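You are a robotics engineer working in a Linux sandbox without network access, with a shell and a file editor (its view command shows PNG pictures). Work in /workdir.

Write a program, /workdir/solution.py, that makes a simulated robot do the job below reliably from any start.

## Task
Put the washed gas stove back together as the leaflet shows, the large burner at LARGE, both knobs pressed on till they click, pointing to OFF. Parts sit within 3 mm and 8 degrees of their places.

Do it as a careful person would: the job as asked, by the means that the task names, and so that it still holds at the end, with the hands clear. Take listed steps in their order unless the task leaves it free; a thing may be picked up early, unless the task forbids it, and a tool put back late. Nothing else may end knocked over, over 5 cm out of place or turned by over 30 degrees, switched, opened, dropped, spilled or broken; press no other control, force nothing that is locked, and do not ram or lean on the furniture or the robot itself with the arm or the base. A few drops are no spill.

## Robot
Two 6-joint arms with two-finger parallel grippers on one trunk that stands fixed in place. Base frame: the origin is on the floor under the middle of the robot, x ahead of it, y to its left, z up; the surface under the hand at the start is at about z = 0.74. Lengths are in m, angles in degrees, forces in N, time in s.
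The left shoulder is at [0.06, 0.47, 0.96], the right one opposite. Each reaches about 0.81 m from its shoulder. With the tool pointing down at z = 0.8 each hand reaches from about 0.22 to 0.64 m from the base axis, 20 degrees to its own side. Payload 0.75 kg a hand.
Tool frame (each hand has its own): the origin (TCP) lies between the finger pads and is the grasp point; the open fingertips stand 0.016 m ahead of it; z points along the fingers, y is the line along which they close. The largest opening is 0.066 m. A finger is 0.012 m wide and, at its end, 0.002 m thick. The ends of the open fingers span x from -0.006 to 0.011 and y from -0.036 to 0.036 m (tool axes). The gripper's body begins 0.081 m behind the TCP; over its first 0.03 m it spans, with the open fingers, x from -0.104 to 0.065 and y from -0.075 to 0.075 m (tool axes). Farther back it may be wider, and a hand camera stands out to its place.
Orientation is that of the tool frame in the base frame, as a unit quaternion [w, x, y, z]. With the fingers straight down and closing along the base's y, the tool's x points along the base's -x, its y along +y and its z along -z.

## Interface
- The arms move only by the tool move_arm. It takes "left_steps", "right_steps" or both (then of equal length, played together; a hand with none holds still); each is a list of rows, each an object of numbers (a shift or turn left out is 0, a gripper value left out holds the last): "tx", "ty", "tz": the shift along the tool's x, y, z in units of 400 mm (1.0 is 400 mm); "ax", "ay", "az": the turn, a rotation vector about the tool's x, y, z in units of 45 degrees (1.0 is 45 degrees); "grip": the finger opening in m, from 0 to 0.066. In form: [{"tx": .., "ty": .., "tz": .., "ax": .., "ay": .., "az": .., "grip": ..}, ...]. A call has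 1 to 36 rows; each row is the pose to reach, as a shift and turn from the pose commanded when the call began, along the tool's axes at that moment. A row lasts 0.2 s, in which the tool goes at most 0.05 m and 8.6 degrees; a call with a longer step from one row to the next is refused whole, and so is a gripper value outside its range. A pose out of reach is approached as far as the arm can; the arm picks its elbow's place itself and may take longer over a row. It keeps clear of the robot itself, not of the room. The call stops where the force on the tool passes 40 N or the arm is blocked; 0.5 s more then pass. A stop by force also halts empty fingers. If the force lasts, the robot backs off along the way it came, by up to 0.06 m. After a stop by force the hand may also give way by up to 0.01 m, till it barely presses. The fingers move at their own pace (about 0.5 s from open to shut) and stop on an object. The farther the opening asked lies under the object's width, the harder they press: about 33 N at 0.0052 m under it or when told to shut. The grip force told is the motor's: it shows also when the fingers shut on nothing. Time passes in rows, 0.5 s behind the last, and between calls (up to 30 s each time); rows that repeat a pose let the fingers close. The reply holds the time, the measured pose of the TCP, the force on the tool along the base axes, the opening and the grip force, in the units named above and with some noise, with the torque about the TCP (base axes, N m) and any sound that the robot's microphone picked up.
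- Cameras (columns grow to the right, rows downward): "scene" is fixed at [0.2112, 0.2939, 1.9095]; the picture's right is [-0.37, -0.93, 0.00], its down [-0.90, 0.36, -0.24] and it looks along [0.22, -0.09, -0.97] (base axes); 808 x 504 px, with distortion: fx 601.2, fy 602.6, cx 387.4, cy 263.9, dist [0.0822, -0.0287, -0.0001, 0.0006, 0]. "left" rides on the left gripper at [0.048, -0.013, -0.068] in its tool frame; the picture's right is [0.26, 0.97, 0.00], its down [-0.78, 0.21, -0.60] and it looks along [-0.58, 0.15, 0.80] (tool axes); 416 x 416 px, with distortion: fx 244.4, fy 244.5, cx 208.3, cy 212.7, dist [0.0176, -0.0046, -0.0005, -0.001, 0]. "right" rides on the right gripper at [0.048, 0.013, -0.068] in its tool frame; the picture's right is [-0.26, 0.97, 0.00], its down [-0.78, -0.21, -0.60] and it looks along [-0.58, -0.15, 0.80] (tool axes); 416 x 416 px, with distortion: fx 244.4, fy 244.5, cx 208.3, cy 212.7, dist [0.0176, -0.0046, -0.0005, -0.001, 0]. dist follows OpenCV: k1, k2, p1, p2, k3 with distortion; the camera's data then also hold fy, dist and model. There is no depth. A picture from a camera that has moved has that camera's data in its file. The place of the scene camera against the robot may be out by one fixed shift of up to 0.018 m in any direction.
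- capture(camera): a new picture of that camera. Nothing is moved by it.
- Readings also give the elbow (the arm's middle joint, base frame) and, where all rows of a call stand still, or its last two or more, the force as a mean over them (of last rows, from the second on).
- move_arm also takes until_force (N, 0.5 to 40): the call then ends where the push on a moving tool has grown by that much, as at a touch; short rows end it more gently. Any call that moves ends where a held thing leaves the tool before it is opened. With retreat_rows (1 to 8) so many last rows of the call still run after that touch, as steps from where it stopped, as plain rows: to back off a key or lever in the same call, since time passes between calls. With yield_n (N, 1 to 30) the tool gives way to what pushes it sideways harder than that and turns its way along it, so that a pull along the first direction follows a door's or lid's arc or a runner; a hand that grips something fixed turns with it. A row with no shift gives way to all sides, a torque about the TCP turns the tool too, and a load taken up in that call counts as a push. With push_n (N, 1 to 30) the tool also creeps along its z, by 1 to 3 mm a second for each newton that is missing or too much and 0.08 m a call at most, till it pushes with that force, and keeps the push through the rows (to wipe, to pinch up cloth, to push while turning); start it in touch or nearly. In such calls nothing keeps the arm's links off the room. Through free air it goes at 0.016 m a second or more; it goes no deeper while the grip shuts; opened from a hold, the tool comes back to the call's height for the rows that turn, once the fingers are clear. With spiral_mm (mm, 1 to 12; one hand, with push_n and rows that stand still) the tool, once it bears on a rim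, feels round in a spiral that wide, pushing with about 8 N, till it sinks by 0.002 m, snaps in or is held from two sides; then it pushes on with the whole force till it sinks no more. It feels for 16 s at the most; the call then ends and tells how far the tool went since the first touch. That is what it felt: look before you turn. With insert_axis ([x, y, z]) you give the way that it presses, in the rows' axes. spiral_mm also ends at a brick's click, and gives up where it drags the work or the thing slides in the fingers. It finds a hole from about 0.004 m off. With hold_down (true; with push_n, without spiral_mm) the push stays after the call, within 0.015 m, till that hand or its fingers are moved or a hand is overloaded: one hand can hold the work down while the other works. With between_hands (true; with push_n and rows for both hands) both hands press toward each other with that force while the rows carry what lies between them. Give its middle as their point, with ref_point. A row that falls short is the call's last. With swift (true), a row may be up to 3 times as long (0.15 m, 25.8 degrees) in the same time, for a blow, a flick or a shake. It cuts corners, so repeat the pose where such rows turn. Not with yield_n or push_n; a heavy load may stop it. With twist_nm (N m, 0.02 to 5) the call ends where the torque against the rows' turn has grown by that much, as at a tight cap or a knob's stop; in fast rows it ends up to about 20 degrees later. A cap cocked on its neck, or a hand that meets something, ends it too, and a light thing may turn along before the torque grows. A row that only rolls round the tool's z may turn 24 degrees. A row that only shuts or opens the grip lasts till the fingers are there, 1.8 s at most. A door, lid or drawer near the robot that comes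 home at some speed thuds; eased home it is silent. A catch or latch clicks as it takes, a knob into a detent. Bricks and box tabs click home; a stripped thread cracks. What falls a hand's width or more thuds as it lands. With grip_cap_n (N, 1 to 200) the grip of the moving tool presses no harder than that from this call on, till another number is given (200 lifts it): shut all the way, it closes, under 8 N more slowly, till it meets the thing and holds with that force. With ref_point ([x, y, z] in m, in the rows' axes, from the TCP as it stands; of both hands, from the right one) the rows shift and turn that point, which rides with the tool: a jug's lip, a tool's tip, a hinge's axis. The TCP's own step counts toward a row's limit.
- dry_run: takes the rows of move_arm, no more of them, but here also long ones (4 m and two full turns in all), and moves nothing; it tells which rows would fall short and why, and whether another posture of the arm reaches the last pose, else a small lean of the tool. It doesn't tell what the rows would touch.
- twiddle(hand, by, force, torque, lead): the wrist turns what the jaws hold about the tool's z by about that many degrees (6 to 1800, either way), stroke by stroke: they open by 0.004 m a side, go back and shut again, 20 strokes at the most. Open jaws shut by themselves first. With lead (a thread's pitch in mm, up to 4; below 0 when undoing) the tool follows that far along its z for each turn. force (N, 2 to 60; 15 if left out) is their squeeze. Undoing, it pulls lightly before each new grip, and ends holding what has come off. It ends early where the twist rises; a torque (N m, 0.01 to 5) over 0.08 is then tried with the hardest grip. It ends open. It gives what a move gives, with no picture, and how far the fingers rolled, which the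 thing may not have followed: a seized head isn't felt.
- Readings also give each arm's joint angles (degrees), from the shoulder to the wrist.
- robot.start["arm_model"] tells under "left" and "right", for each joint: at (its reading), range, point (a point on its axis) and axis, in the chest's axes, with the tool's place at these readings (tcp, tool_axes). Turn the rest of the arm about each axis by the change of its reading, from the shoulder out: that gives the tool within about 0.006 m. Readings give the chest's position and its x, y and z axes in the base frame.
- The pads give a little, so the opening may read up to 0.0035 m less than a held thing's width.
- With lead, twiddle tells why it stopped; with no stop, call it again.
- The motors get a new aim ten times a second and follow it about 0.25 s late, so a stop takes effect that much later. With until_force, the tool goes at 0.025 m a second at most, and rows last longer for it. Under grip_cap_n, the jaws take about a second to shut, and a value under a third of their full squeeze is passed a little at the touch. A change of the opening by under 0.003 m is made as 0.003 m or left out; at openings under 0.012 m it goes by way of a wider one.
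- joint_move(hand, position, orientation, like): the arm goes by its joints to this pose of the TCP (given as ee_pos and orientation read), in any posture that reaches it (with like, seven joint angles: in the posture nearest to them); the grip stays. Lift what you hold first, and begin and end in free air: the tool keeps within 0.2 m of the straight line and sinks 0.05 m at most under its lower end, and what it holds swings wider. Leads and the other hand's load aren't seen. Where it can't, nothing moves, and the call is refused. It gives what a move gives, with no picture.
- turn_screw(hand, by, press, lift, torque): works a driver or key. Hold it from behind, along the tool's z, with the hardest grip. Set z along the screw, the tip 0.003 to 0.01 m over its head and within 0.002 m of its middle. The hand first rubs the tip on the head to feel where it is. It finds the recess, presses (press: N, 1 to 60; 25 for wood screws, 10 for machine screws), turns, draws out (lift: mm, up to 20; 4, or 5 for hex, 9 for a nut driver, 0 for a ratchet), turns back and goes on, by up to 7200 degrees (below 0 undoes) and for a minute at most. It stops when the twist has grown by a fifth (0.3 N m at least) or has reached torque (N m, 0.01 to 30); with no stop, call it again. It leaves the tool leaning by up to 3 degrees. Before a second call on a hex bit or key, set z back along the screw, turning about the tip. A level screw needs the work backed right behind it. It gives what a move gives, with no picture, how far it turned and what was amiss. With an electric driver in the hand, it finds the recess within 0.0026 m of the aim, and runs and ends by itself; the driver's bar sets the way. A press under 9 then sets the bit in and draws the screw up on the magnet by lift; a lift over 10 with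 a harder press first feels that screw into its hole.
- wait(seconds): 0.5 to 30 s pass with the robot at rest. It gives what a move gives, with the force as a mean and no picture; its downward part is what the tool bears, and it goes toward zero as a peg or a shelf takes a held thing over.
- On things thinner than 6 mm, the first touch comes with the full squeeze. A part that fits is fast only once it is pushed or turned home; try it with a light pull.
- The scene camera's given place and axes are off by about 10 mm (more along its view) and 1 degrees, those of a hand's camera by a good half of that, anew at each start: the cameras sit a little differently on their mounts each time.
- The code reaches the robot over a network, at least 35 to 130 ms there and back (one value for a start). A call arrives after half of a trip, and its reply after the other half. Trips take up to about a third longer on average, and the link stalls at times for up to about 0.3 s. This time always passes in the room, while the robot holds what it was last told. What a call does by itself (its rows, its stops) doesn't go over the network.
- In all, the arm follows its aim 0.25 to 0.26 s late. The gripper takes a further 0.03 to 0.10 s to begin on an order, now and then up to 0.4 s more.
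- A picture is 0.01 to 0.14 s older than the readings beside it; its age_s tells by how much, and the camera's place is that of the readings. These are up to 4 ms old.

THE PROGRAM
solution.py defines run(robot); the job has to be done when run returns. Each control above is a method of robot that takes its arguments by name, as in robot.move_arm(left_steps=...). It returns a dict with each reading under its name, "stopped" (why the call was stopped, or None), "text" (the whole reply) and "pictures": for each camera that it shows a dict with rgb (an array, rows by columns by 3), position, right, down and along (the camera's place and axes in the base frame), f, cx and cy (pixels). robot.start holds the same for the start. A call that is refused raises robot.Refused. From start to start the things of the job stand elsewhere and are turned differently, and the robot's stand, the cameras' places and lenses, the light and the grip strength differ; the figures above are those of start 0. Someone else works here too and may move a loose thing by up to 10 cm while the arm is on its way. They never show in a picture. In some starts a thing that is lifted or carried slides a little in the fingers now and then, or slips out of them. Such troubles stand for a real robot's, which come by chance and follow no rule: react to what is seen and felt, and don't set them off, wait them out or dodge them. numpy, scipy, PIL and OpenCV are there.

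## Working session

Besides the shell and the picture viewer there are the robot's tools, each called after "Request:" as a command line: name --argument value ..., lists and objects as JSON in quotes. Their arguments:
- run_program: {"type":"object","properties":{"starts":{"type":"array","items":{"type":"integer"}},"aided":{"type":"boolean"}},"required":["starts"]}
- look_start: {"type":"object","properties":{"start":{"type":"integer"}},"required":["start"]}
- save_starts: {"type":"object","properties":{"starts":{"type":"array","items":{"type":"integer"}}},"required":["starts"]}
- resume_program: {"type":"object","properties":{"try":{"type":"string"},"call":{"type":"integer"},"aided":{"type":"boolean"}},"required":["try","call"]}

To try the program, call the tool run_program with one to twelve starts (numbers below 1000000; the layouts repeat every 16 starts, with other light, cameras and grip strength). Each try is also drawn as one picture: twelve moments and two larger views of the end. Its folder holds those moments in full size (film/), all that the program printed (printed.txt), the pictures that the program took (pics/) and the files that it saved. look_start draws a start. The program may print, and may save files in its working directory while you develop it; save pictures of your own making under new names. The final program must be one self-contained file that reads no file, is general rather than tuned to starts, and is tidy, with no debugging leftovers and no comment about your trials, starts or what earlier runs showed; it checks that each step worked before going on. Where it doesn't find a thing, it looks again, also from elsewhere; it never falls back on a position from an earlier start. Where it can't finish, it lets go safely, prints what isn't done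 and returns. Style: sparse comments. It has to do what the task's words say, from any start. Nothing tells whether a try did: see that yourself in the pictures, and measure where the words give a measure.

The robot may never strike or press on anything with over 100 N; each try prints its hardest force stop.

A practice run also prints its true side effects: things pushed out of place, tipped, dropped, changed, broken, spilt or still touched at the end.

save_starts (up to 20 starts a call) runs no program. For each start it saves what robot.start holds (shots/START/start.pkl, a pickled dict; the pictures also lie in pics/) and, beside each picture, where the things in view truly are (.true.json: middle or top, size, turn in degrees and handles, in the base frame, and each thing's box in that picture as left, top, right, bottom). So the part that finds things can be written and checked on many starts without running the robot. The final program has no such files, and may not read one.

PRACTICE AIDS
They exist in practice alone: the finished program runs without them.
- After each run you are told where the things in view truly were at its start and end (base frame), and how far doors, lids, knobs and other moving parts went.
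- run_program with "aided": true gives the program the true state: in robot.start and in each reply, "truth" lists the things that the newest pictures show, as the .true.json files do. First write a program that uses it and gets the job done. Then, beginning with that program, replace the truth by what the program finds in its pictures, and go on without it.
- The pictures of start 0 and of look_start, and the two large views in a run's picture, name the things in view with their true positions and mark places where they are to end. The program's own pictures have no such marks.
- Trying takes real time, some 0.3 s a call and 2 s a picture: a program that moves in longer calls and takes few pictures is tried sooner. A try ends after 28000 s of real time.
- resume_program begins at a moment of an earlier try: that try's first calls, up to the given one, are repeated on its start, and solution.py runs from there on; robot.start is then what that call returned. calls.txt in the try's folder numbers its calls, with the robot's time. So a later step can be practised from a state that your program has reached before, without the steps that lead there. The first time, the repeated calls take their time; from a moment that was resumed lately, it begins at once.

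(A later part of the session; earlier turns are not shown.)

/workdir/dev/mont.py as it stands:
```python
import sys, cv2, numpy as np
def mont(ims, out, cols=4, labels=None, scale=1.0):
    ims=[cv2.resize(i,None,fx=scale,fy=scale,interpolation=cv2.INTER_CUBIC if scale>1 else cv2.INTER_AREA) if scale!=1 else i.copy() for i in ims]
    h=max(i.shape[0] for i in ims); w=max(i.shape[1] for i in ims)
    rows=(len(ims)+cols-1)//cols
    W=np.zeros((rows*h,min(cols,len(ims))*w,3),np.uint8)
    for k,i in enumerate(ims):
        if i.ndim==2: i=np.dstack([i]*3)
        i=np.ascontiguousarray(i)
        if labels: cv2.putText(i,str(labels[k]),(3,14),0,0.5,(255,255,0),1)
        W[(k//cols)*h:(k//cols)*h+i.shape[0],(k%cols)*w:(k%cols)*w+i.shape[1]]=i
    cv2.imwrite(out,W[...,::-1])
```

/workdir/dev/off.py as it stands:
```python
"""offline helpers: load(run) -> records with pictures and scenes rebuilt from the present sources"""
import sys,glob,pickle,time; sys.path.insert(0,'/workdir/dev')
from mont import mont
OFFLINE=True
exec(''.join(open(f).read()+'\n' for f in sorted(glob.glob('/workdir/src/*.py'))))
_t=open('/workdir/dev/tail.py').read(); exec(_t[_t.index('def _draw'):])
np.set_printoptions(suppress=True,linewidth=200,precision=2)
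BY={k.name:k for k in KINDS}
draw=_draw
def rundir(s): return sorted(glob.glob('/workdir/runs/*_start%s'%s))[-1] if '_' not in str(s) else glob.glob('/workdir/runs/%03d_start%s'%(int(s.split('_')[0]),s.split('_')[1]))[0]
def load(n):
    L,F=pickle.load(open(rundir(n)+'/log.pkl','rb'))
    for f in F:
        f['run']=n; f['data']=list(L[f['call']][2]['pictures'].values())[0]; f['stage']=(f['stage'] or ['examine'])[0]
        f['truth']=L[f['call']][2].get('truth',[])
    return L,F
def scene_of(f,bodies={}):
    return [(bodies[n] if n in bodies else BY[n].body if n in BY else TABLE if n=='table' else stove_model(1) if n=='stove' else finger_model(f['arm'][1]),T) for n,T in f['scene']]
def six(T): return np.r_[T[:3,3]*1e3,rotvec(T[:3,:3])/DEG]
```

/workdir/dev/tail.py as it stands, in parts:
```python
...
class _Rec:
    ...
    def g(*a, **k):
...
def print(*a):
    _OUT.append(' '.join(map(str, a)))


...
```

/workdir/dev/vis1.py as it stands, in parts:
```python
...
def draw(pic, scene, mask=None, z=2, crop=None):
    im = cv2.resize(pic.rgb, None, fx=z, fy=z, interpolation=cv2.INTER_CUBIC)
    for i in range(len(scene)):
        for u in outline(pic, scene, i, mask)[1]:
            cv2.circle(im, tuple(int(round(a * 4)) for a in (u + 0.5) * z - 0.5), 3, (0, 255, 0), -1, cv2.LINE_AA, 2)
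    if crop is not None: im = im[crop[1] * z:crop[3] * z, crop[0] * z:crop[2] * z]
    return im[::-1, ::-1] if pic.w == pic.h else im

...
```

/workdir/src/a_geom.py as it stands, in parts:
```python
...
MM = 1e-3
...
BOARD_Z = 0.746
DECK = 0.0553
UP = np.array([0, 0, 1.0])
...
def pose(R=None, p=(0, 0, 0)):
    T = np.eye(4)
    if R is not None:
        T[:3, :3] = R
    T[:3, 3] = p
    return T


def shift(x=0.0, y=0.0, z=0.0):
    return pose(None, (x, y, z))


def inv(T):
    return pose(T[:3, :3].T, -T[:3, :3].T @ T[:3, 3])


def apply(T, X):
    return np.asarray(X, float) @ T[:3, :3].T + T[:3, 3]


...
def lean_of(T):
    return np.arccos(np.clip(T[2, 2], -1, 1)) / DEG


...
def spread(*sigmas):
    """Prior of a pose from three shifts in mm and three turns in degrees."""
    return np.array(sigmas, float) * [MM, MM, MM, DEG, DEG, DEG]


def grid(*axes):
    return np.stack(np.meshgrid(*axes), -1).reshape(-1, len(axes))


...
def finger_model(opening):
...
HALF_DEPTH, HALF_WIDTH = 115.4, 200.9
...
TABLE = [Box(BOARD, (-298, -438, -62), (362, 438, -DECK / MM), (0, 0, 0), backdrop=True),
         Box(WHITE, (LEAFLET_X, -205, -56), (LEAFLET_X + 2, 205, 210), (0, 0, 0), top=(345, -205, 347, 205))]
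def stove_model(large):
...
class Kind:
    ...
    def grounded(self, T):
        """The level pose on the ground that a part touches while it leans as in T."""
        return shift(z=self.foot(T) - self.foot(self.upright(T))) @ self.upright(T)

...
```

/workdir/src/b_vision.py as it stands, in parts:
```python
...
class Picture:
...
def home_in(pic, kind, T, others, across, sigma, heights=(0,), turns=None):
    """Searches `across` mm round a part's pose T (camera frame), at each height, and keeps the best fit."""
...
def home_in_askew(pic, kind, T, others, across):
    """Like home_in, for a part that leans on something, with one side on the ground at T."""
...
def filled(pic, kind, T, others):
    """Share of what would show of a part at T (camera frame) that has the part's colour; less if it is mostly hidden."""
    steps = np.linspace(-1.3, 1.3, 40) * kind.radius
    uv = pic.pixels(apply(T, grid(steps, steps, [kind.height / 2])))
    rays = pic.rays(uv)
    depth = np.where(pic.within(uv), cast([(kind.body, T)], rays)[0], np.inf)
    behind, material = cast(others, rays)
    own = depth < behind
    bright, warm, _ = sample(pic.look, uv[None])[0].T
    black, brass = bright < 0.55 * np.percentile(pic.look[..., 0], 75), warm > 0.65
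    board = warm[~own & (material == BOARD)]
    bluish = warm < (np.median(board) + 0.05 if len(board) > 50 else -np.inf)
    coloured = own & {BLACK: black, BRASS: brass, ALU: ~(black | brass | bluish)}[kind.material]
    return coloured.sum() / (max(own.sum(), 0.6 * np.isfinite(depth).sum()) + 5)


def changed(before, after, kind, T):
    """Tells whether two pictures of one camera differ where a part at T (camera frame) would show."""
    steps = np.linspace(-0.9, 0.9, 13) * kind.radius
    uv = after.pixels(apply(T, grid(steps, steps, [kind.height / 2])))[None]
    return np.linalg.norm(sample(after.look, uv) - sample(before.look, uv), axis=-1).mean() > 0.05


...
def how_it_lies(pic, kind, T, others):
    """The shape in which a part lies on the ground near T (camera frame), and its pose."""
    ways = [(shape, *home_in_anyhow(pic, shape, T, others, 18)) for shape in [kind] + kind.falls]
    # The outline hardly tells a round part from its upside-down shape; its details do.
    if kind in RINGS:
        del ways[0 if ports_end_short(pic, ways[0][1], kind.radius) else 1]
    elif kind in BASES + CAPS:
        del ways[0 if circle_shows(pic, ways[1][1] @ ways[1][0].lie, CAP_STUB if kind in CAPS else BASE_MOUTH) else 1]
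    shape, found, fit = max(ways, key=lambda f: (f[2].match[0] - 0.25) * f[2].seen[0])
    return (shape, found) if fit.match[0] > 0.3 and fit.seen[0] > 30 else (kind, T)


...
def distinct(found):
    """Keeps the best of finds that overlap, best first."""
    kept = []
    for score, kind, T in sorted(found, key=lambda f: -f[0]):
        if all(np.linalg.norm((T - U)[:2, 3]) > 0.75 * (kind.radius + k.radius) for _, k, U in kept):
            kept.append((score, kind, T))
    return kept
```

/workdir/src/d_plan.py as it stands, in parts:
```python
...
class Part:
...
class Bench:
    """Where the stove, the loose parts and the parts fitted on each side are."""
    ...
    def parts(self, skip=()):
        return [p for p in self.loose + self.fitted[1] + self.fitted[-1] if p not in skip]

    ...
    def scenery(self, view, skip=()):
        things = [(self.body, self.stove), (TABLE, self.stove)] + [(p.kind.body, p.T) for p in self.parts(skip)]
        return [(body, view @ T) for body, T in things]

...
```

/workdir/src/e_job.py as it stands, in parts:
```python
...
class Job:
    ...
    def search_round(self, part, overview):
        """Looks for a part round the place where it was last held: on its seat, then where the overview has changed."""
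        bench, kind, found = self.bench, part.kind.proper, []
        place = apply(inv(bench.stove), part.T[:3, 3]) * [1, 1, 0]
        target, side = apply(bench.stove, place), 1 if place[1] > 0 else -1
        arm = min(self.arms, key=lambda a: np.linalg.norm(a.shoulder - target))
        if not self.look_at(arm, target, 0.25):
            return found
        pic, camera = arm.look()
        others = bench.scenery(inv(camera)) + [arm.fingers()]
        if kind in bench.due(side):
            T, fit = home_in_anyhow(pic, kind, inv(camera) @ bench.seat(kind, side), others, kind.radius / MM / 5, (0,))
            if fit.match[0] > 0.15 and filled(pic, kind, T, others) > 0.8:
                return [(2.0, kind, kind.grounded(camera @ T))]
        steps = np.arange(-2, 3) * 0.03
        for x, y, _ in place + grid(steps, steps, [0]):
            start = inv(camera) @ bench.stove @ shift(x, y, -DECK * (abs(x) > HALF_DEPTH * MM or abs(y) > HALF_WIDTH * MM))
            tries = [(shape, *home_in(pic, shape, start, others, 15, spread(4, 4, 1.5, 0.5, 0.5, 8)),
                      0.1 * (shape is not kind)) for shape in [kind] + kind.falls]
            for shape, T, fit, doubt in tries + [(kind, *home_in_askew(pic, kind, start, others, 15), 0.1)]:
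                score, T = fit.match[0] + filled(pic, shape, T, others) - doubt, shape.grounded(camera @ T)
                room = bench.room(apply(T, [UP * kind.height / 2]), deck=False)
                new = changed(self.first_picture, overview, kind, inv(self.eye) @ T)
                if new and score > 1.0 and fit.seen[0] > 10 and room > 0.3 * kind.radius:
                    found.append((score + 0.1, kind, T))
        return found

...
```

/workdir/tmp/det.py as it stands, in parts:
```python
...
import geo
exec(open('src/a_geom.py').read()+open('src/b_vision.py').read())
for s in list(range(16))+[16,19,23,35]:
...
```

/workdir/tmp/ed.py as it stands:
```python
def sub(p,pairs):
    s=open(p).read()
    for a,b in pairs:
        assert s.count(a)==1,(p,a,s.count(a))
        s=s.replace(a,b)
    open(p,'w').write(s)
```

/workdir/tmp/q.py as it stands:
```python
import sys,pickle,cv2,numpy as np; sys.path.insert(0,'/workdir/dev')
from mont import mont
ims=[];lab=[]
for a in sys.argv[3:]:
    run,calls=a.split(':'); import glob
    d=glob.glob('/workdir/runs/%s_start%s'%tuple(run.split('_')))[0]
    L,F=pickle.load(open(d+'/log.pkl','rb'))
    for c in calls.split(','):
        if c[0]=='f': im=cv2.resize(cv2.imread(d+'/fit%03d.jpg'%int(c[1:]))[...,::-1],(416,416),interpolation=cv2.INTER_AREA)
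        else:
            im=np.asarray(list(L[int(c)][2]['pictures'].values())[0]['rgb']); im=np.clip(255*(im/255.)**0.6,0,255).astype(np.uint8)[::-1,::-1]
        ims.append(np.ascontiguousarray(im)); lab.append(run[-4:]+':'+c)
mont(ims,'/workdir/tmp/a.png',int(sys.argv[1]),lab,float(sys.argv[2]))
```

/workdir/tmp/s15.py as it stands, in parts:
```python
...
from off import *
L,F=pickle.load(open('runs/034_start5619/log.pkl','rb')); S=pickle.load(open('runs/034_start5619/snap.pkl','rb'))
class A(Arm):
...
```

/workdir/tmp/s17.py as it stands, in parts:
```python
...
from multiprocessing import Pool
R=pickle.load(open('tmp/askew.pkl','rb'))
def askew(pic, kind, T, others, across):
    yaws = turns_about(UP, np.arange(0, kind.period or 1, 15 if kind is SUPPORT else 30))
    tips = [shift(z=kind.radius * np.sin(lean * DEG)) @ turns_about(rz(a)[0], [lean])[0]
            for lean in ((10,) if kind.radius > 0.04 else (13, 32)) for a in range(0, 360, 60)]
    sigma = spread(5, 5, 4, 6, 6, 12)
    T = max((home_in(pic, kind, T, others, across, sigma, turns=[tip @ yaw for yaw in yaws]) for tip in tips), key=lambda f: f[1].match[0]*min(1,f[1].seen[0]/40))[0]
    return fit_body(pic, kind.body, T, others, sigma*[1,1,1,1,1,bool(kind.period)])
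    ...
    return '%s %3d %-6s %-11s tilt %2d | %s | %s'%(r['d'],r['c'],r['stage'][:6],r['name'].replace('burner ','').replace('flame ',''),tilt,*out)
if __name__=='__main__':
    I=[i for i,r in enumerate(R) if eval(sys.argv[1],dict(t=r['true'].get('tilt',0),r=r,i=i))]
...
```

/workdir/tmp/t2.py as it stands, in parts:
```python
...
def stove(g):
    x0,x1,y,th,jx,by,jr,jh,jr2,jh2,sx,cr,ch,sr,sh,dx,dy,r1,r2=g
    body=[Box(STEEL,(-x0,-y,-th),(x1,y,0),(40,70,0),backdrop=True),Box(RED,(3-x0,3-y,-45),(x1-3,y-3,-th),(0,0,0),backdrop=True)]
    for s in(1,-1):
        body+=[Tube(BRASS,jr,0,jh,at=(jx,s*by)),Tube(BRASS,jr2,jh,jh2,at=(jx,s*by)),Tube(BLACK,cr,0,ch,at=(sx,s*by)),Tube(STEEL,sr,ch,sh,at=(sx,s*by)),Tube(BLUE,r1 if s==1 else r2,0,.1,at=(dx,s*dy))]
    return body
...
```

```bash
cd /workdir; cat > tmp/s18.py <<'EOF'
import sys,re,os; sys.path.insert(0,'/workdir/dev')
from off import *
from multiprocessing import Pool
R=pickle.load(open('tmp/askew.pkl','rb'))
def scene(r):
    names=[n for n,T in r['others']]
    return [(stove_model(1) if i==0 else TABLE if i==1 else finger_model(r['opening']) if i==len(names)-1 else BY[n].body,T) for i,(n,T) in enumerate(r['others'])]
_h=home_in_anyhow; M=[]
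def job(i):
    r=R[i]; pic=Picture(r['data']); kind=BY[r['name']]; others=scene(r); t=r['true']; cam=r['camera']; rng=np.random.default_rng(i)
    tilt=t.get('tilt',0)
    z=t['centre'][2]-kind.height/2 if tilt<4 else BOARD_Z+DECK*(t['centre'][2]>0.79)
    G=inv(cam)@shift(*(np.array(t['centre'][:2])+rng.uniform(-.006,.006,2)),z); t0=time.time()
    import off; M=[]
    def spy(*a):
        r=_h(*a); M.append('%.2f/%d/%.0f'%(r[1].match[0],r[1].seen[0],lean_of(inv(G)@r[0]))); return r
    off.home_in_anyhow=spy
    shape,T=how_it_lies(pic,kind,G,others)
    W=cam@T@shape.lie; e=(apply(W,UP*kind.height/2)-t['centre'])*1e3
    return '%s %3d %-6s %-11s tilt %3d -> shape %d lean %3.0f e %3.0f %3.0f %3.0f %s %.1fs'%(r['d'],r['c'],r['stage'][:6],r['name'].replace('burner ','').replace('flame ',''),tilt,([kind]+kind.falls).index(shape),lean_of(W),*e,' '.join(M),time.time()-t0)
if __name__=='__main__':
    I=[i for i,r in enumerate(R) if eval(sys.argv[1],dict(t=r['true'].get('tilt',0),r=r,i=i))]
    with Pool(2) as p:
        for l in p.imap(job,I): print(l,flush=True)
EOF
export OMP_NUM_THREADS=1 OPENBLAS_NUM_THREADS=1; time python3 tmp/s18.py "4<=t<50 or r['name']=='knob' and t>4"
```

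```text
022_161 171 SEARCH drip pan    tilt  15 -> shape 0 lean  15 e   3   5  -1 0.35/466/15 1.2s
022_168 355 SEARCH pan support tilt  10 -> shape 0 lean  10 e  -2   1   1 0.65/435/10 4.4s
022_168 357 sight  pan support tilt  10 -> shape 0 lean   9 e  -3   2   1 0.61/470/9 5.8s
022_168 359 sight  pan support tilt  10 -> shape 0 lean  10 e  -3   1   2 0.72/418/10 5.7s
022_168 361 sight  pan support tilt  10 -> shape 0 lean   9 e  -3   1   2 0.74/410/9 5.5s
022_171 114 SEARCH drip pan    tilt   5 -> shape 0 lean   1 e  -6   3  -0 0.61/575/1 1.3s
022_171 116 sight  drip pan    tilt   5 -> shape 0 lean  10 e  -8  -1   7 0.34/448/10 2.2s
022_171 118 sight  drip pan    tilt   5 -> shape 0 lean   4 e  -5   3   2 0.45/414/4 2.1s
022_171 120 sight  drip pan    tilt   5 -> shape 0 lean   4 e  -5   3   1 0.50/384/4 2.0s
022_171 122 sight  drip pan    tilt   5 -> shape 0 lean   0 e  -5   3   0 0.39/372/0 2.0s
024_197 430 SEARCH pan support tilt   7 -> shape 0 lean   7 e   2  -0   0 0.65/440/7 4.5s
024_197 432 sight  pan support tilt   7 -> shape 0 lean   6 e   2  -1   1 0.61/407/6 5.0s
024_197 434 sight  pan support tilt   7 -> shape 0 lean   7 e   2  -1   1 0.59/402/7 5.4s
024_197 437 sight  pan support tilt   7 -> shape 0 lean   7 e   2  -1   1 0.59/322/7 5.3s
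024_197 440 sight  pan support tilt   7 -> shape 0 lean   7 e   2  -1   1 0.59/335/7 5.5s
024_197 454 SEARCH pan support tilt   9 -> shape 0 lean  10 e   2  -1   2 0.54/447/10 4.2s
024_197 456 sight  pan support tilt   9 -> shape 0 lean  10 e   3  -1   2 0.60/443/10 5.9s
024_197 459 sight  pan support tilt   9 -> shape 0 lean  10 e   2  -2   2 0.61/438/10 6.2s
024_197 463 sight  pan support tilt   9 -> shape 0 lean   9 e   3  -1   3 0.65/453/9 6.0s
024_197 629 SEARCH knob        tilt  36 -> shape 0 lean  35 e   3  -3   0 0.70/92/35 0.50/57/0 0.30/56/0 16.1s
024_197 631 sight  knob        tilt  36 -> shape 0 lean  35 e   3  -3   2 0.72/146/35 0.45/98/0 0.40/95/0 15.9s
024_197 635 sight  knob        tilt  31 -> shape 0 lean  32 e   1  -3   2 0.71/122/32 0.38/87/12 0.25/70/0 15.1s
024_197 667 sight  knob        tilt  31 -> shape 0 lean  30 e   1  -2   4 0.63/139/30 0.27/90/1 0.26/89/0 16.1s
024_197 669 sight  knob        tilt  31 -> shape 0 lean  30 e   1  -2   4 0.60/141/30 0.28/102/1 0.32/91/0 14.8s
024_197 671 sight  knob        tilt  32 -> shape 0 lean  28 e  -1  -0   5 0.50/127/28 0.37/88/0 0.60/78/0 13.8s
024_197 673 sight  knob        tilt  31 -> shape 0 lean  30 e   2  -3   3 0.59/118/30 0.35/85/0 0.56/107/0 14.0s
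025_200 337 SEARCH pan support tilt   6 -> shape 0 lean   6 e  -2   0   2 0.65/400/6 5.2s
025_200 339 sight  pan support tilt   6 -> shape 0 lean   6 e  -2   1   2 0.65/452/6 5.4s
025_200 341 sight  pan support tilt   6 -> shape 0 lean   6 e  -2   1   3 0.68/463/6 5.4s
025_200 344 sight  pan support tilt   6 -> shape 0 lean   6 e  -3   1   3 0.72/425/6 5.5s
030_5601 225 sight  knob        tilt  14 -> shape 0 lean  15 e   3   1  -0 0.72/162/15 0.41/71/30 0.34/76/0 14.1s
034_5614 506 SEARCH pan support tilt   7 -> shape 0 lean   7 e   3  -2   1 0.73/428/7 5.1s
034_5614 508 sight  pan support tilt   7 -> shape 0 lean   7 e   3  -3   2 0.76/385/7 4.6s
034_5614 510 sight  pan support tilt   7 -> shape 0 lean   7 e   3  -3   2 0.79/426/7 5.1s
034_5614 514 sight  pan support tilt   8 -> shape 0 lean   8 e   4  -2   2 0.72/402/8 4.9s
034_5614 518 sight  pan support tilt  10 -> shape 0 lean   9 e   4  -2   1 0.73/404/9 5.2s
034_5614 529 sight  pan support tilt   7 -> shape 0 lean   7 e   3  -2   2 0.76/355/7 4.5s
034_5614 531 sight  pan support tilt   7 -> shape 0 lean   7 e   3  -2   1 0.73/424/7 5.1s
034_5614 535 sight  pan support tilt   8 -> shape 0 lean   7 e   4  -3   1 0.70/406/7 5.3s
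034_5614 560 sight  pan support tilt   8 -> shape 0 lean   7 e   4  -2   2 0.72/408/7 5.3s
034_5614 564 sight  pan support tilt   8 -> shape 0 lean   8 e   3  -3   1 0.72/409/8 5.1s
034_5614 573 SEARCH pan support tilt   7 -> shape 0 lean   7 e   3  -2   2 0.70/427/7 5.2s
034_5614 575 sight  pan support tilt   7 -> shape 0 lean   7 e   3  -3   2 0.75/392/7 4.6s
034_5616 129 SEARCH large base  tilt  14 -> shape 0 lean  13 e   2   4   1 0.90/92/13 0.69/66/31 0.48/92/0 5.2s
034_5616 131 EXAMIN large base  tilt  14 -> shape 0 lean  15 e   2   2  -1 0.65/89/15 0.52/53/16 0.44/64/0 6.6s
034_5616 157 sight  large base  tilt  14 -> shape 0 lean  14 e   3   3   0 0.86/135/14 0.83/75/8 0.37/124/0 6.3s
034_5616 159 sight  large base  tilt  14 -> shape 0 lean  13 e   2   3   1 0.91/137/13 0.60/73/13 0.52/125/0 6.1s
034_5616 163 sight  large base  tilt  14 -> shape 0 lean  14 e   2   3   1 0.91/133/14 0.60/65/12 0.40/111/0 5.9s
034_5616 513 sight  knob        tilt 121 -> shape 2 lean 122 e   2   2  -2 0.29/110/33 0.35/94/38 0.56/90/0 15.9s
034_5616 522 sight  knob        tilt 121 -> shape 2 lean 122 e   1   3  -1 0.19/144/0 0.39/94/26 0.56/91/0 15.9s
034_5616 531 sight  knob        tilt 121 -> shape 2 lean 122 e   1   2  -1 0.19/141/0 0.39/94/39 0.57/91/0 16.0s
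034_5616 541 sight  knob        tilt 121 -> shape 2 lean 122 e   2   2  -1 0.20/140/0 0.41/95/38 0.56/91/0 16.0s
034_5616 543 sight  knob        tilt 121 -> shape 1 lean 164 e  -3  -4   3 0.19/130/0 0.32/95/16 0.18/99/0 15.5s
034_5616 650 SEARCH knob        tilt  29 -> shape 0 lean  29 e   4   1   1 0.86/89/29 0.50/56/0 0.58/55/0 14.8s
034_5616 652 sight  knob        tilt  29 -> shape 0 lean  32 e   4   1   1 0.55/117/32 0.44/92/37 0.41/79/0 14.9s
034_5616 655 sight  knob        tilt  29 -> shape 0 lean  32 e  10  -0  -4 0.78/115/32 0.33/84/0 0.39/77/0 15.6s
034_5617 308 SEARCH large ring  tilt  14 -> shape 0 lean  12 e   3   3  -9 0.83/112/12 0.84/112/12 0.23/79/0 4.2s
034_5617 310 EXAMIN large ring  tilt  14 -> shape 0 lean  16 e   5   3   1 0.72/144/16 0.72/143/16 0.32/174/0 6.3s
034_5617 489 EXAMIN small cap   tilt  18 -> shape 0 lean  17 e   4   4   0 0.66/77/17 0.55/80/18 2.3s
034_5617 491 sight  small cap   tilt  18 -> shape 0 lean  19 e   4   3   1 0.69/96/19 0.69/96/19 2.3s
034_5617 493 sight  small cap   tilt  18 -> shape 0 lean  18 e   4   3   0 0.68/94/18 0.55/95/18 2.3s
034_5617 495 sight  small cap   tilt  18 -> shape 0 lean  17 e   4   3   1 0.76/93/17 0.30/70/0 2.3s
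034_5617 498 sight  small cap   tilt  18 -> shape 0 lean  17 e   4   4   1 0.71/93/17 0.57/97/17 2.3s
034_5617 684 sight  knob        tilt 121 -> shape 2 lean 122 e   3  -1  -1 0.40/122/13 0.51/91/0 0.78/92/0 16.0s
034_5617 686 sight  knob        tilt 121 -> shape 2 lean 122 e   2   1  -0 0.34/133/13 0.34/99/38 0.74/101/0 15.6s
034_5617 690 sight  knob        tilt 121 -> shape 2 lean 122 e   2   1  -0 0.22/138/0 0.32/78/0 0.71/96/0 14.6s
034_5617 706 sight  knob        tilt 121 -> shape 2 lean 122 e   4   3  -0 0.24/138/0 0.56/91/47 0.73/88/0 16.2s
034_5617 708 sight  knob        tilt 121 -> shape 2 lean 122 e   4   4  -1 0.14/138/0 0.18/100/0 0.50/89/0 15.9s
034_5617 717 sight  knob        tilt 121 -> shape 2 lean 122 e   4   3  -1 0.29/130/12 0.56/93/44 0.75/90/0 16.2s
034_5617 719 sight  knob        tilt 121 -> shape 2 lean 122 e   4   2   0 0.24/142/0 0.40/91/41 0.72/100/0 15.6s
034_5617 723 sight  knob        tilt 122 -> shape 2 lean 122 e   5   1   0 0.27/143/0 0.24/89/0 0.69/96/0 14.9s
034_5617 727 sight  knob        tilt 123 -> shape 2 lean 123 e   4   1   0 0.33/115/15 0.36/72/12 0.70/93/1 14.7s
034_5617 731 sight  knob        tilt 124 -> shape 2 lean 123 e   5   2  -0 0.21/140/0 0.36/89/0 0.59/92/1 14.6s
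034_5617 735 sight  knob        tilt 125 -> shape 2 lean 123 e   6   3   0 0.22/112/0 0.34/80/12 0.54/91/1 15.2s
034_5617 747 sight  knob        tilt 121 -> shape 2 lean 122 e   2  -1  -2 0.41/131/31 0.54/92/11 0.75/91/0 16.5s
034_5617 749 sight  knob        tilt 121 -> shape 2 lean 122 e   2   1  -0 0.33/134/14 0.19/97/0 0.70/98/0 15.4s
034_5617 767 sight  knob        tilt 121 -> shape 2 lean 122 e   3   0  -0 0.40/119/15 0.49/91/0 0.75/91/0 16.0s
034_5617 770 sight  knob        tilt 121 -> shape 2 lean 122 e   2   1  -0 0.32/134/13 0.32/96/17 0.73/102/0 16.8s
034_5617 774 sight  knob        tilt 126 -> shape 2 lean 123 e   3   1   1 0.33/86/35 0.35/87/37 0.49/99/1 16.5s
034_5617 777 sight  knob        tilt 124 -> shape 2 lean 123 e   2   1   0 0.39/85/37 0.35/79/30 0.68/102/1 15.0s
034_5617 781 sight  knob        tilt 121 -> shape 2 lean 122 e   3   1  -0 0.26/137/0 0.36/91/43 0.69/102/0 15.1s
034_5617 832 sight  knob        tilt 122 -> shape 2 lean 122 e   4   2   0 0.33/111/15 0.30/90/0 0.67/93/0 17.7s
034_5617 836 sight  knob        tilt 124 -> shape 2 lean 123 e   5   3  -0 0.21/106/0 0.18/86/0 0.61/93/1 15.8s
034_5617 848 sight  knob        tilt 121 -> shape 2 lean 122 e   3   1  -0 0.38/140/19 0.61/93/12 0.69/92/0 18.4s
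034_5617 850 sight  knob        tilt 121 -> shape 2 lean 122 e   3   1  -0 0.35/130/12 0.35/95/16 0.72/102/0 19.6s
034_5617 852 sight  knob        tilt 116 -> shape 2 lean 122 e   1   0  -2 0.24/138/0 0.36/73/9 0.43/95/0 17.9s
034_5617 866 sight  knob        tilt 180 -> shape 1 lean 180 e   4   2  -1 0.35/141/34 0.68/98/0 0.46/95/0 22.2s
034_5617 868 sight  knob        tilt 180 -> shape 1 lean 180 e   4   2  -1 0.30/134/0 0.67/101/0 0.36/94/0 20.2s
034_5617 872 sight  knob        tilt 120 -> shape 2 lean 122 e   5   3  -1 0.21/136/0 0.20/82/0 0.60/93/0 17.1s
034_5617 876 sight  knob        tilt 121 -> shape 2 lean 122 e   6   3  -2 0.27/144/0 0.26/96/14 0.59/98/0 17.4s
034_5617 885 sight  knob        tilt 121 -> shape 2 lean 122 e   3   1  -1 0.37/135/32 0.43/91/0 0.75/90/0 19.4s
034_5617 899 sight  knob        tilt 122 -> shape 2 lean 122 e   5   1  -0 0.27/143/0 0.27/81/9 0.64/93/0 19.9s
034_5617 903 sight  knob        tilt 122 -> shape 2 lean 122 e   5   2  -0 0.33/113/12 0.40/79/13 0.66/93/0 18.9s
034_5618  56 SEARCH drip pan    tilt  14 -> shape 0 lean   9 e   4   7  -2 0.35/648/9 1.6s
034_5618  58 sight  drip pan    tilt  14 -> shape 0 lean  11 e   5   7   2 0.36/661/11 2.6s
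034_5618  60 sight  drip pan    tilt  14 -> shape 0 lean   0 e   3   5 -13 0.27/441/10 2.1s
034_5618  62 sight  drip pan    tilt  15 -> shape 0 lean  15 e   4   7   0 0.38/476/15 1.9s
034_5618  64 sight  drip pan    tilt  14 -> shape 0 lean  15 e   4   7   1 0.37/478/15 2.4s
034_5618 113 sight  drip pan    tilt  14 -> shape 0 lean  11 e   5   7   3 0.38/659/11 2.6s
034_5618 292 sight  drip pan    tilt  15 -> shape 0 lean  15 e   4   7   0 0.38/460/15 2.5s
034_5618 306 SEARCH drip pan    tilt  11 -> shape 0 lean   0 e  -1  -3 -10 0.25/511/8 1.7s
034_5618 329 sight  drip pan    tilt  11 -> shape 0 lean  11 e   8   7   1 0.36/679/11 2.4s
034_5618 361 sight  drip pan    tilt  11 -> shape 0 lean  12 e   8   7   0 0.36/653/12 1.9s
034_5618 393 sight  drip pan    tilt  11 -> shape 0 lean  11 e   8   7   0 0.34/655/11 2.5s
034_5618 425 sight  drip pan    tilt  11 -> shape 0 lean  12 e   8   7   0 0.36/670/12 1.8s
034_5619 552 SEARCH large ring  tilt  38 -> shape 0 lean  40 e  -3  -0  -1 0.75/117/40 0.72/117/40 0.49/61/0 4.5s
real	8m21.598s
user	16m6.393s
sys	0m22.619s
```

```bash
cd /workdir; python3 - <<'EOF'
import sys; sys.path.insert(0,'tmp')
from ed import sub
sub('src/b_vision.py',[("if fit.match[0] > 0.3 and fit.seen[0] > 30 else (kind, T)","if fit.match[0] > (0.3 if shape is kind else 0.37) and fit.seen[0] > 30 else (kind, T)")])
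EOF
grep -n "" runs/034_start5617/trace.txt | awk -F: '{print}' | grep -A22 "308 SEARCH" | cut -c1-200; grep -B3 -A8 "552 SEARCH" runs/034_start5619/trace.txt | cut -c1-200; python3 tmp/q.py 2 1.2 034_5617:329 034_5619:552
```

```text
129:308 SEARCH large flame ring [575.1 281.7 870.3] [(1.28, [527.0, 273.0, 801.0])]
130:308 survey [('large flame ring', 527, 273), ('small flame ring', 395, 293), ('large burner cap', 343, 404), ('small burner cap', 306, 87), ('pan support', 656, 538), ('pan support', 649, -131), ('
131:310   EXAMINE large flame ring -> 1 ['0.46/94', '0.45/95', '0.33/123']
132:310 RIGHT from [536.8 275.1] to [381.2 219.1 792.7] lean 66
133:310 PICK large flame ring left tilt 54 t=1012
134:312   sight [0. 0. 7.] z 62.5 pad [ 6.5  3.2 51.2] m 0.79/161
135:314   sight [0.  0.  0.6] z 56.0 pad [-3.7 -1.1 39.4] m 0.25/126
136:318   hold [-1.7  0.3  3.5 -0.4 -8.8  0. ] lean 8.4 w 52.9 m 0.41
137:329 SEARCH large flame ring [385.9 222.2 794.6] []
138:347 survey [('small flame ring', 399, 291), ('large burner cap', 346, 401), ('small burner cap', 306, 87), ('pan support', 657, -135), ('pan support', 661, 540), ('knob', 311, 326), ('knob', 314, 
139:Trying again: the large flame ring was not found
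140:355 SEARCH large flame ring [385.9 222.2 794.6] []
141:373 survey [('small flame ring', 399, 291), ('large burner cap', 346, 401), ('small burner cap', 306, 87), ('pan support', 656, -135), ('pan support', 661, 540), ('knob', 311, 326), ('knob', 314, 
142:Trying again: the large flame ring was not found
143:381 SEARCH large flame ring [385.9 222.2 794.6] []
144:399 survey [('small flame ring', 399, 291), ('large burner cap', 346, 401), ('small burner cap', 306, 87), ('pan support', 656, -135), ('pan support', 661, 540), ('knob', 311, 326), ('knob', 313, 
145:FAILED large flame ring the large flame ring was not found
146:399 PICK small flame ring left tilt 24 t=1495
147:403   sight [ 0.  0. -0.] z -0.4 pad [-1.  -0.7 82.2] m 0.85/137
148:405   sight [0.  0.  0.6] z 0.2 pad [ 0.4  0.1 31.1] m 0.84/139
149:408   sight [0.  0.  0.9] z 0.5 pad [ 0.1  0.3 10.1] m 0.65/131
150:411   hold [ 0.9 -0.   0.2 -0.2 -3.2  0. ] lean 3.5 w 38.8 m 0.68
151:413   watch [ 1.1  0.8 46.8] lean 1.8  err [-2.   0.5  0.4] [-0.1  0.  -0.1] m 0.61/135 0.70/43 0.51/476 0.92/163 F [1.0, -0.1, 0.0] [-1.6 -0.1  0.5  0.1 -1.2  0. ]
541   hold [ 0.7  0.1 -0.9  0.5 -0.8  0. ] lean 0.7 w 51.6 m 0.75
543 DROP large flame ring [679.5 242.2 874.7]
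Trying again: dropped
552 SEARCH large flame ring [679.5 242.2 874.7] []
570 survey [('drip pan', 527, -241), ('small burner base', 387, 48), ('small flame ring', 398, 136), ('large burner cap', 407, 387), ('small burner cap', 475, -61), ('pan support', 692, 535), ('pan su
Trying again: the large flame ring was not found
579 SEARCH large flame ring [679.5 242.2 874.7] []
597 survey [('drip pan', 527, -241), ('small burner base', 387, 47), ('small flame ring', 397, 133), ('large burner cap', 406, 387), ('small burner cap', 474, -61), ('pan support', 692, 535), ('pan su
Trying again: the large flame ring was not found
606 SEARCH large flame ring [679.5 242.2 874.7] []
624 survey [('drip pan', 527, -241), ('small burner base', 386, 47), ('small flame ring', 397, 133), ('large burner cap', 406, 388), ('small burner cap', 474, -61), ('pan support', 692, 535), ('pan su
FAILED large flame ring the large flame ring was not found
```

View /workdir/tmp/a.png

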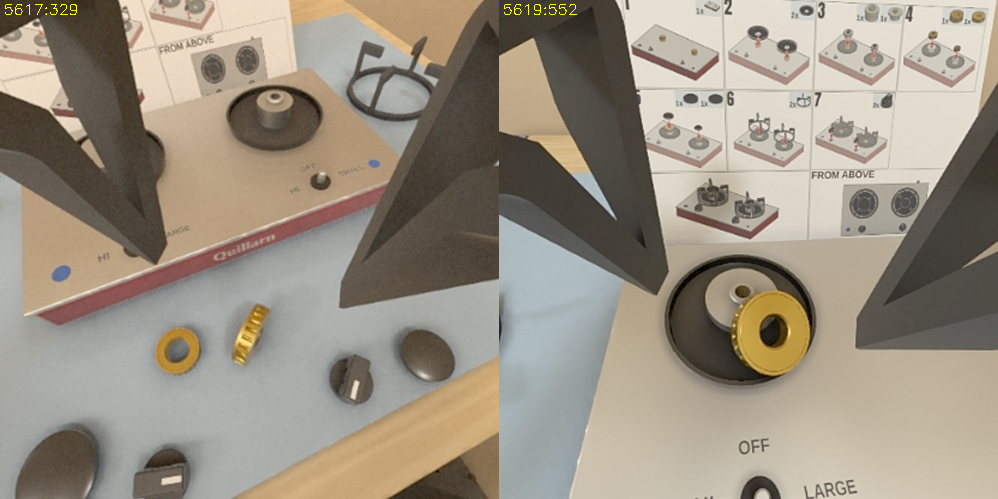

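```bash
cd /workdir; cat > tmp/s19.py <<'EOF'
"""search_round offline: s19.py RUN_START:call ..."""
import sys,re,os; sys.path.insert(0,'/workdir/dev')
from off import *
import off
from multiprocessing import Pool
def setup(run,c):
    d=rundir(run); L,F=pickle.load(open(d+'/log.pkl','rb')); f=[f for f in F if f['call']==c][0]
    l=[l for l in open(d+'/trace.txt') if l[:3].strip()==str(c) and 'SEARCH' in l][0]
    name=l[11:l.index(' [')]; place=np.array(l[l.index('[')+1:l.index(']')].split(),float)*1e-3
    camera=f['cam']; pic=Picture(list(L[c][2]['pictures'].values())[0]); sc=f['scene'][1:]
    snap=pickle.load(open(d+'/snap.pkl','rb'))[0]
    b=Bench(snap['stove'],snap['large'])
    for n,T in sc[2:-1]:
        p=Part(BY[n],camera@T); b.fitted[1 if apply(inv(b.stove),p.T[:3,3])[1]>0 else -1].append(p)
    caps=[j for j in range(c) if L[j][0]=='capture' and L[j][1]['camera']=='scene']
    sv=[g for g in F if g['call']==caps[1]][0]; eye=b.stove@inv([T for n,T in sv['scene'] if n=='stove'][0]) if sv['scene'][0][0]=='stove' else None
    if eye is None:
        sv=[g for g in F if g['call']==caps[2]][0]; eye=b.stove@inv([T for n,T in sv['scene'] if n=='stove'][0])
    class A:
        shoulder=np.zeros(3)
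        def look(s): return pic,camera
        def fingers(s): return finger_model(f['arm'][1]),sc[-1][1]
    j=Job.__new__(Job); j.bench=b; j.arms=[A()]; j.eye=eye; j.look_at=lambda *a,**k:True
    j.first_picture=Picture(list(L[caps[1]][2]['pictures'].values())[0])
    true=[t for k in range(max(0,c-6),c+1) if L[k][0]=='capture' for t in L[k][2].get('truth',[]) if name in t['name']]
    true=min(true,key=lambda t:np.linalg.norm(t['centre'][:2]-place[:2])) if true else None
    return j,Part(BY[name],shift(*place)),Picture(list(L[caps[-1]][2]['pictures'].values())[0]),true
def job(a):
    run,c=a.split(':'); j,part,now,true=setup(run,int(c)); t=time.time()
    r=j.search_round(part,now)
    return '%s %s true %s tilt %s | %s  %.0fs'%(a,part.kind.name,true and true['centre'],true and true.get('tilt'),[(round(float(s),2),(T[:3,3]*1e3).round().tolist()) for s,k,T in distinct(r)],time.time()-t)
if __name__=='__main__':
    with Pool(2) as p:
        for l in p.imap(job,sys.argv[1:]): print(l,flush=True)
EOF
export OMP_NUM_THREADS=1 OPENBLAS_NUM_THREADS=1; python3 tmp/s19.py 034_5617:329 034_5619:552
```

```text
034_5617:329 large flame ring true [0.376, 0.222, 0.773] tilt 90 | []  36s
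034_5619:552 large flame ring true [0.658, 0.23, 0.829] tilt 38 | []  34s
```

```bash
cd /workdir; cat > tmp/s20.py <<'EOF'
import sys; sys.path.insert(0,'/workdir/tmp')
from s19 import *
def dbg(a):
    run,c=a.split(':'); j,part,now,true=setup(run,int(c)); bench=j.bench; kind=part.kind; arm=j.arms[0]
    pic,camera=arm.look(); others = bench.scenery(inv(camera)) + [arm.fingers()]
    place = apply(inv(bench.stove), part.T[:3, 3]) * [1, 1, 0]; steps = np.arange(-2, 3) * 0.03; out=[a]
    for x, y, _ in place + grid(steps, steps, [0]):
        W=bench.stove @ shift(x, y, -DECK * (abs(x) > HALF_DEPTH * MM or abs(y) > HALF_WIDTH * MM))
        if np.linalg.norm(W[:2,3]-true['centre'][:2])>0.03: continue
        start = inv(camera) @ W
        tries = [(shape, *home_in(pic, shape, start, others, 15, spread(4, 4, 1.5, 0.5, 0.5, 8)), 0.1 * (shape is not kind)) for shape in [kind] + kind.falls]
        for shape, T, fit, doubt in tries + [(kind, *home_in_askew(pic, kind, start, others, 15), 0.1)]:
            fl=filled(pic, shape, T, others); G=shape.grounded(camera @ T)
            room = bench.room(apply(G, [UP * kind.height / 2]), deck=False)
            new = changed(j.first_picture, now, kind, inv(j.eye) @ G)
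            out.append('%s shape %d m %.2f/%d f %.2f lean %.0f at %s room %.0f new %s'%(W[:2,3]*1e3,([kind]+kind.falls).index(shape),fit.match[0],fit.seen[0],fl,lean_of(camera@T),G[:3,3]*1e3,room*1e3,new))
    return '\n'.join(out)
with Pool(2) as p:
    for l in p.imap(dbg,sys.argv[1:]): print(l)
EOF
export OMP_NUM_THREADS=1 OPENBLAS_NUM_THREADS=1; python3 tmp/s20.py 034_5617:329 034_5619:552
```

```text
034_5617:329
[355.9  222.04] shape 0 m 0.15/91 f 0.20 lean 0 at [369.33 216.88 745.98] room 134 new True
[355.9  222.04] shape 1 m 0.16/91 f 0.20 lean 0 at [369.29 216.92 745.98] room 134 new True
[355.9  222.04] shape 2 m 0.36/54 f 0.39 lean 0 at [371.44 232.14 746.02] room 124 new True
[355.9  222.04] shape 0 m 0.22/82 f 0.23 lean 33 at [372.84 212.97 746.79] room 133 new True
[385.9 222.2] shape 0 m 0.16/87 f 0.18 lean 0 at [386.1  223.15 746.01] room 117 new True
[385.9 222.2] shape 1 m 0.16/87 f 0.18 lean 0 at [386.05 223.16 746.  ] room 117 new True
[385.9 222.2] shape 2 m 0.43/53 f 0.50 lean 0 at [378.77 224.99 745.93] room 122 new True
[385.9 222.2] shape 0 m 0.22/92 f 0.17 lean 12 at [383.74 223.64 746.46] room 118 new True
034_5619:552
[650.  211.7] shape 0 m 0.45/37 f 0.90 lean 0 at [663.18 224.01 801.29] room -5 new True
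[650.  211.7] shape 1 m 0.51/41 f 0.89 lean 0 at [662.79 224.32 801.26] room -5 new True
[650.  211.7] shape 2 m 0.36/58 f 0.71 lean 0 at [659.81 222.35 801.26] room -5 new True
[650.  211.7] shape 0 m 0.72/72 f 0.93 lean 20 at [661.35 225.49 801.37] room -5 new True
[680.  212.2] shape 0 m 0.43/32 f 0.82 lean 0 at [671.28 221.33 801.24] room -5 new True
[680.  212.2] shape 1 m 0.40/31 f 0.81 lean 0 at [671.72 221.28 801.3 ] room -5 new True
[680.  212.2] shape 2 m 0.30/68 f 0.64 lean 0 at [664.57 223.14 801.15] room -5 new True
[680.  212.2] shape 0 m 0.72/76 f 0.93 lean 21 at [661.85 225.29 800.24] room -6 new True
[649.5 241.7] shape 0 m 0.52/40 f 0.89 lean 0 at [662.52 224.5  801.44] room -5 new True
[649.5 241.7] shape 1 m 0.47/41 f 0.89 lean 0 at [662.54 224.51 801.44] room -5 new True
[649.5 241.7] shape 2 m 0.46/69 f 0.76 lean 0 at [660.89 229.73 801.28] room -5 new True
[649.5 241.7] shape 0 m 0.71/117 f 0.85 lean 40 at [654.39 229.92 805.38] room -1 new True
[679.5 242.2] shape 0 m 0.25/32 f 0.43 lean 0 at [666.07 241.41 801.33] room -8 new True
[679.5 242.2] shape 1 m 0.24/31 f 0.42 lean 0 at [666.28 241.38 801.34] room -8 new True
[679.5 242.2] shape 2 m 0.44/68 f 0.76 lean 0 at [661.34 229.66 801.05] room -5 new True
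[679.5 242.2] shape 0 m 0.63/86 f 0.92 lean 16 at [659.97 226.55 804.76] room -2 new True
```

```bash
cd /workdir; cat > tmp/s21.py <<'EOF'
import sys; sys.path.insert(0,'/workdir/tmp')
from s19 import *
j,part,now,true=setup('034_5617',329); bench=j.bench; kind=part.kind; arm=j.arms[0]
pic,camera=arm.look(); others = bench.scenery(inv(camera)) + [arm.fingers()]
ims=[]
for xy in ((.3859,.2222),(.376,.222)):
    start=inv(camera)@pose(bench.stove[:3,:3],(*xy,BOARD_Z))
    shape=kind.falls[1]
    for heights in ((0,),(-4,0,4)):
        T,fit=home_in(pic, shape, start, others, 15, spread(4, 4, 1.5, 0.5, 0.5, 8),heights)
        print(fit.match,fit.seen,filled(pic,shape,T,others),six(camera@T))
        fit.pic=pic; ims.append(draw(fit,4)[880:1360,640:1040])
cv2.imwrite('tmp/a.png',np.hstack(ims)[...,::-1])
print(shape.height,shape.lie)
EOF
export OMP_NUM_THREADS=1 OPENBLAS_NUM_THREADS=1; python3 tmp/s21.py
```

```text
[0.43] [53.44] 0.4968553459119497 [ 378.78  224.99  745.93    0.02   -0.   -136.55]
[0.58] [52.47] 0.5 [ 380.63  223.4   741.78    0.1     0.04 -139.05]
[0.42] [53.45] 0.49056603773584906 [ 378.71  224.99  745.96    0.01    0.   -136.69]
[0.52] [52.56] 0.5047021943573667 [ 379.96  224.19  741.89    0.08    0.03 -138.28]
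0.05438196463277863 [[ 0.   -0.    1.   -0.01]
 [ 1.    0.    0.    0.  ]
 [-0.    1.    0.    0.03]
 [ 0.    0.    0.    1.  ]]
```

View /workdir/tmp/a.png

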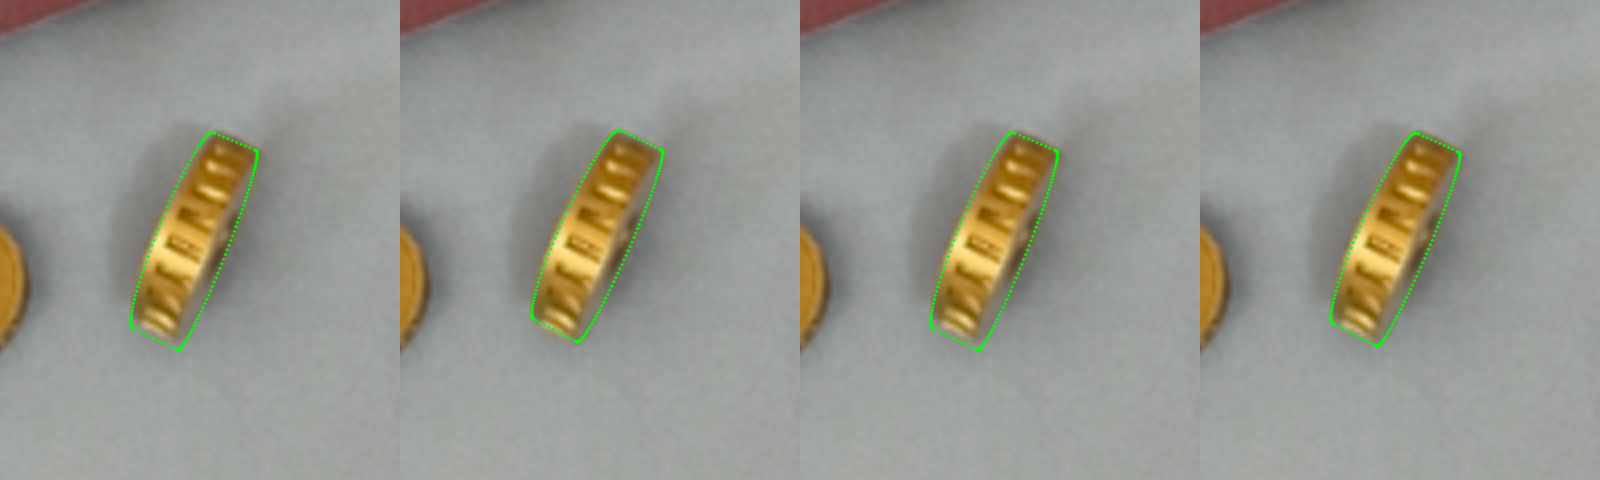

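```bash
cd /workdir; python3 - <<'EOF'
import sys; sys.path.insert(0,'tmp')
from ed import sub
sub('src/b_vision.py',[("75), warm > 0.65","75), warm > 0.5")])
sub('src/e_job.py',[("""        steps = np.arange(-2, 3) * 0.03
""","""        steps, unlike = np.arange(-2, 3) * 0.03, [p for p in bench.parts() if p.kind.material != kind.material]
"""),("bench.room(apply(T, [UP * kind.height / 2]), deck=False)","bench.room(apply(T, [UP * kind.height / 2]), unlike, deck=False)")])
EOF
export OMP_NUM_THREADS=1 OPENBLAS_NUM_THREADS=1
L=$(for d in runs/03[34]_*; do n=$(basename $d | sed 's/start//'); grep SEARCH $d/trace.txt | awk -v n=$n '{k=$3 $4 $5; if(c[k]++<1) print n":"$1}'; done); echo $L | wc -w; (timeout 3000 python3 tmp/s19.py 034_5617:329 $L > tmp/s19.txt 2>&1 &) ; sleep 560; cut -c1-230 tmp/s19.txt
```

```text
32
034_5617:329 large flame ring true [0.376, 0.222, 0.773] tilt 90 | []  43s
033_5610:283 small burner base true [0.427, 0.145, 0.763] tilt 157 | [(1.13, [439.0, 150.0, 745.0])]  39s
033_5611:245 small burner base true [0.352, 0.418, 0.766] tilt 86 | [(1.23, [349.0, 428.0, 746.0])]  46s
033_5612:123 large burner base true [0.395, 0.062, 0.769] tilt 61 | [(1.44, [396.0, 55.0, 746.0])]  51s
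033_5612:228 small burner base true [0.402, 0.418, 0.761] tilt 180 | [(1.43, [410.0, 416.0, 744.0])]  54s
034_5614:123 large burner base true [0.43, -0.06, 0.761] tilt 0 | [(2.0, [432.0, -59.0, 747.0])]  53s
034_5614:189 small burner base true [0.526, 0.045, 0.816] tilt 0 | [(1.94, [529.0, 46.0, 801.0]), (1.4, [529.0, -11.0, 801.0]), (1.33, [578.0, 61.0, 801.0]), (1.32, [502.0, 20.0, 803.0]), (1.21, [572.0, 125.0, 798.0])]  39s
034_5614:256 large flame ring true [0.43, 0.147, 0.752] tilt 0 | [(1.83, [434.0, 146.0, 746.0])]  45s
034_5614:312 small flame ring true [0.422, 0.0, 0.752] tilt 0 | [(1.71, [427.0, 1.0, 746.0])]  38s
034_5614:372 large burner cap true [0.62, 0.194, 0.842] tilt 0 | [(2.0, [624.0, 195.0, 835.0])]  1s
034_5614:454 pan support true [0.62, 0.193, 0.831] tilt 0 | [(2.0, [623.0, 193.0, 801.0])]  3s
034_5614:506 pan support true [0.636, -0.049, 0.84] tilt 7 | []  93s
034_5615:100 drip pan true [0.559, 0.041, 0.807] tilt 0 | [(1.51, [560.0, 37.0, 800.0])]  24s
034_5615:165 large burner base true [0.557, 0.216, 0.816] tilt 0 | [(1.96, [559.0, 212.0, 801.0]), (1.4, [605.0, 240.0, 801.0]), (1.3, [517.0, 144.0, 801.0]), (1.21, [633.0, 205.0, 801.0]), (1.17, [544.0, 260.0, 801.0])]  36s
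034_5615:249 small burner base true [0.427, 0.161, 0.761] tilt 0 | [(1.36, [574.0, 72.0, 801.0]), (1.24, [521.0, 133.0, 801.0]), (1.22, [532.0, 98.0, 801.0]), (1.15, [557.0, 191.0, 801.0])]  33s
034_5615:392 small burner cap true [0.306, 0.007, 0.754] tilt 0 | [(1.82, [308.0, 4.0, 746.0])]  18s
034_5615:454 pan support true [0.658, 0.584, 0.776] tilt 0 | [(1.92, [663.0, 580.0, 745.0])]  65s
034_5616:129 large burner base true [0.612, 0.235, 0.823] tilt 14 | [(1.81, [614.0, 239.0, 805.0]), (1.59, [538.0, 248.0, 801.0]), (1.31, [676.0, 208.0, 801.0]), (1.29, [699.0, 262.0, 801.0]), (1.2, [545.0, 309.0, 801.0])]  36s
034_5616:207 small burner base true [0.481, 0.17, 0.816] tilt 0 | [(1.71, [484.0, 170.0, 800.0]), (1.31, [488.0, 132.0, 801.0]), (1.24, [503.0, 197.0, 801.0]), (1.14, [564.0, 221.0, 801.0])]  34s
034_5616:350 large burner cap true [0.62, 0.268, 0.842] tilt 0 | [(2.0, [633.0, 262.0, 835.0])]  1s
034_5616:650 knob true [0.499, 0.066, 0.825] tilt 29 | [(2.0, [502.0, 68.0, 808.0])]  3s
034_5617:56 drip pan true [0.571, 0.36, 0.807] tilt 0 | [(1.71, [573.0, 364.0, 800.0])]  22s
034_5617:147 large burner base true [0.543, 0.188, 0.816] tilt 0 | [(1.97, [545.0, 193.0, 801.0]), (1.76, [535.0, 261.0, 801.0]), (1.37, [596.0, 213.0, 801.0]), (1.25, [499.0, 144.0, 801.0]), (1.24, [595.0, 169.0, 801.0]), (1.17, 
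034_5617:193 small burner base true [0.568, 0.093, 0.819] tilt 0 | [(1.82, [573.0, 95.0, 802.0]), (1.76, [629.0, 169.0, 805.0]), (1.75, [542.0, 32.0, 798.0]), (1.61, [585.0, 175.0, 801.0]), (1.49, [643.0, 28.0, 797.0]), (1.35, [58
034_5617:308 large flame ring true [0.524, 0.269, 0.814] tilt 14 | [(1.57, [527.0, 273.0, 801.0])]  39s
034_5617:445 small burner cap true [0.388, 0.104, 0.754] tilt 180 | [(2.0, [391.0, 106.0, 746.0])]  19s
034_5618:56 drip pan true [0.598, 0.273, 0.82] tilt 14 | [(2.0, [621.0, 269.0, 801.0])]  1s
034_5618:306 drip pan true [0.62, 0.101, 0.817] tilt 11 | [(1.22, [638.0, 93.0, 800.0])]  25s
```

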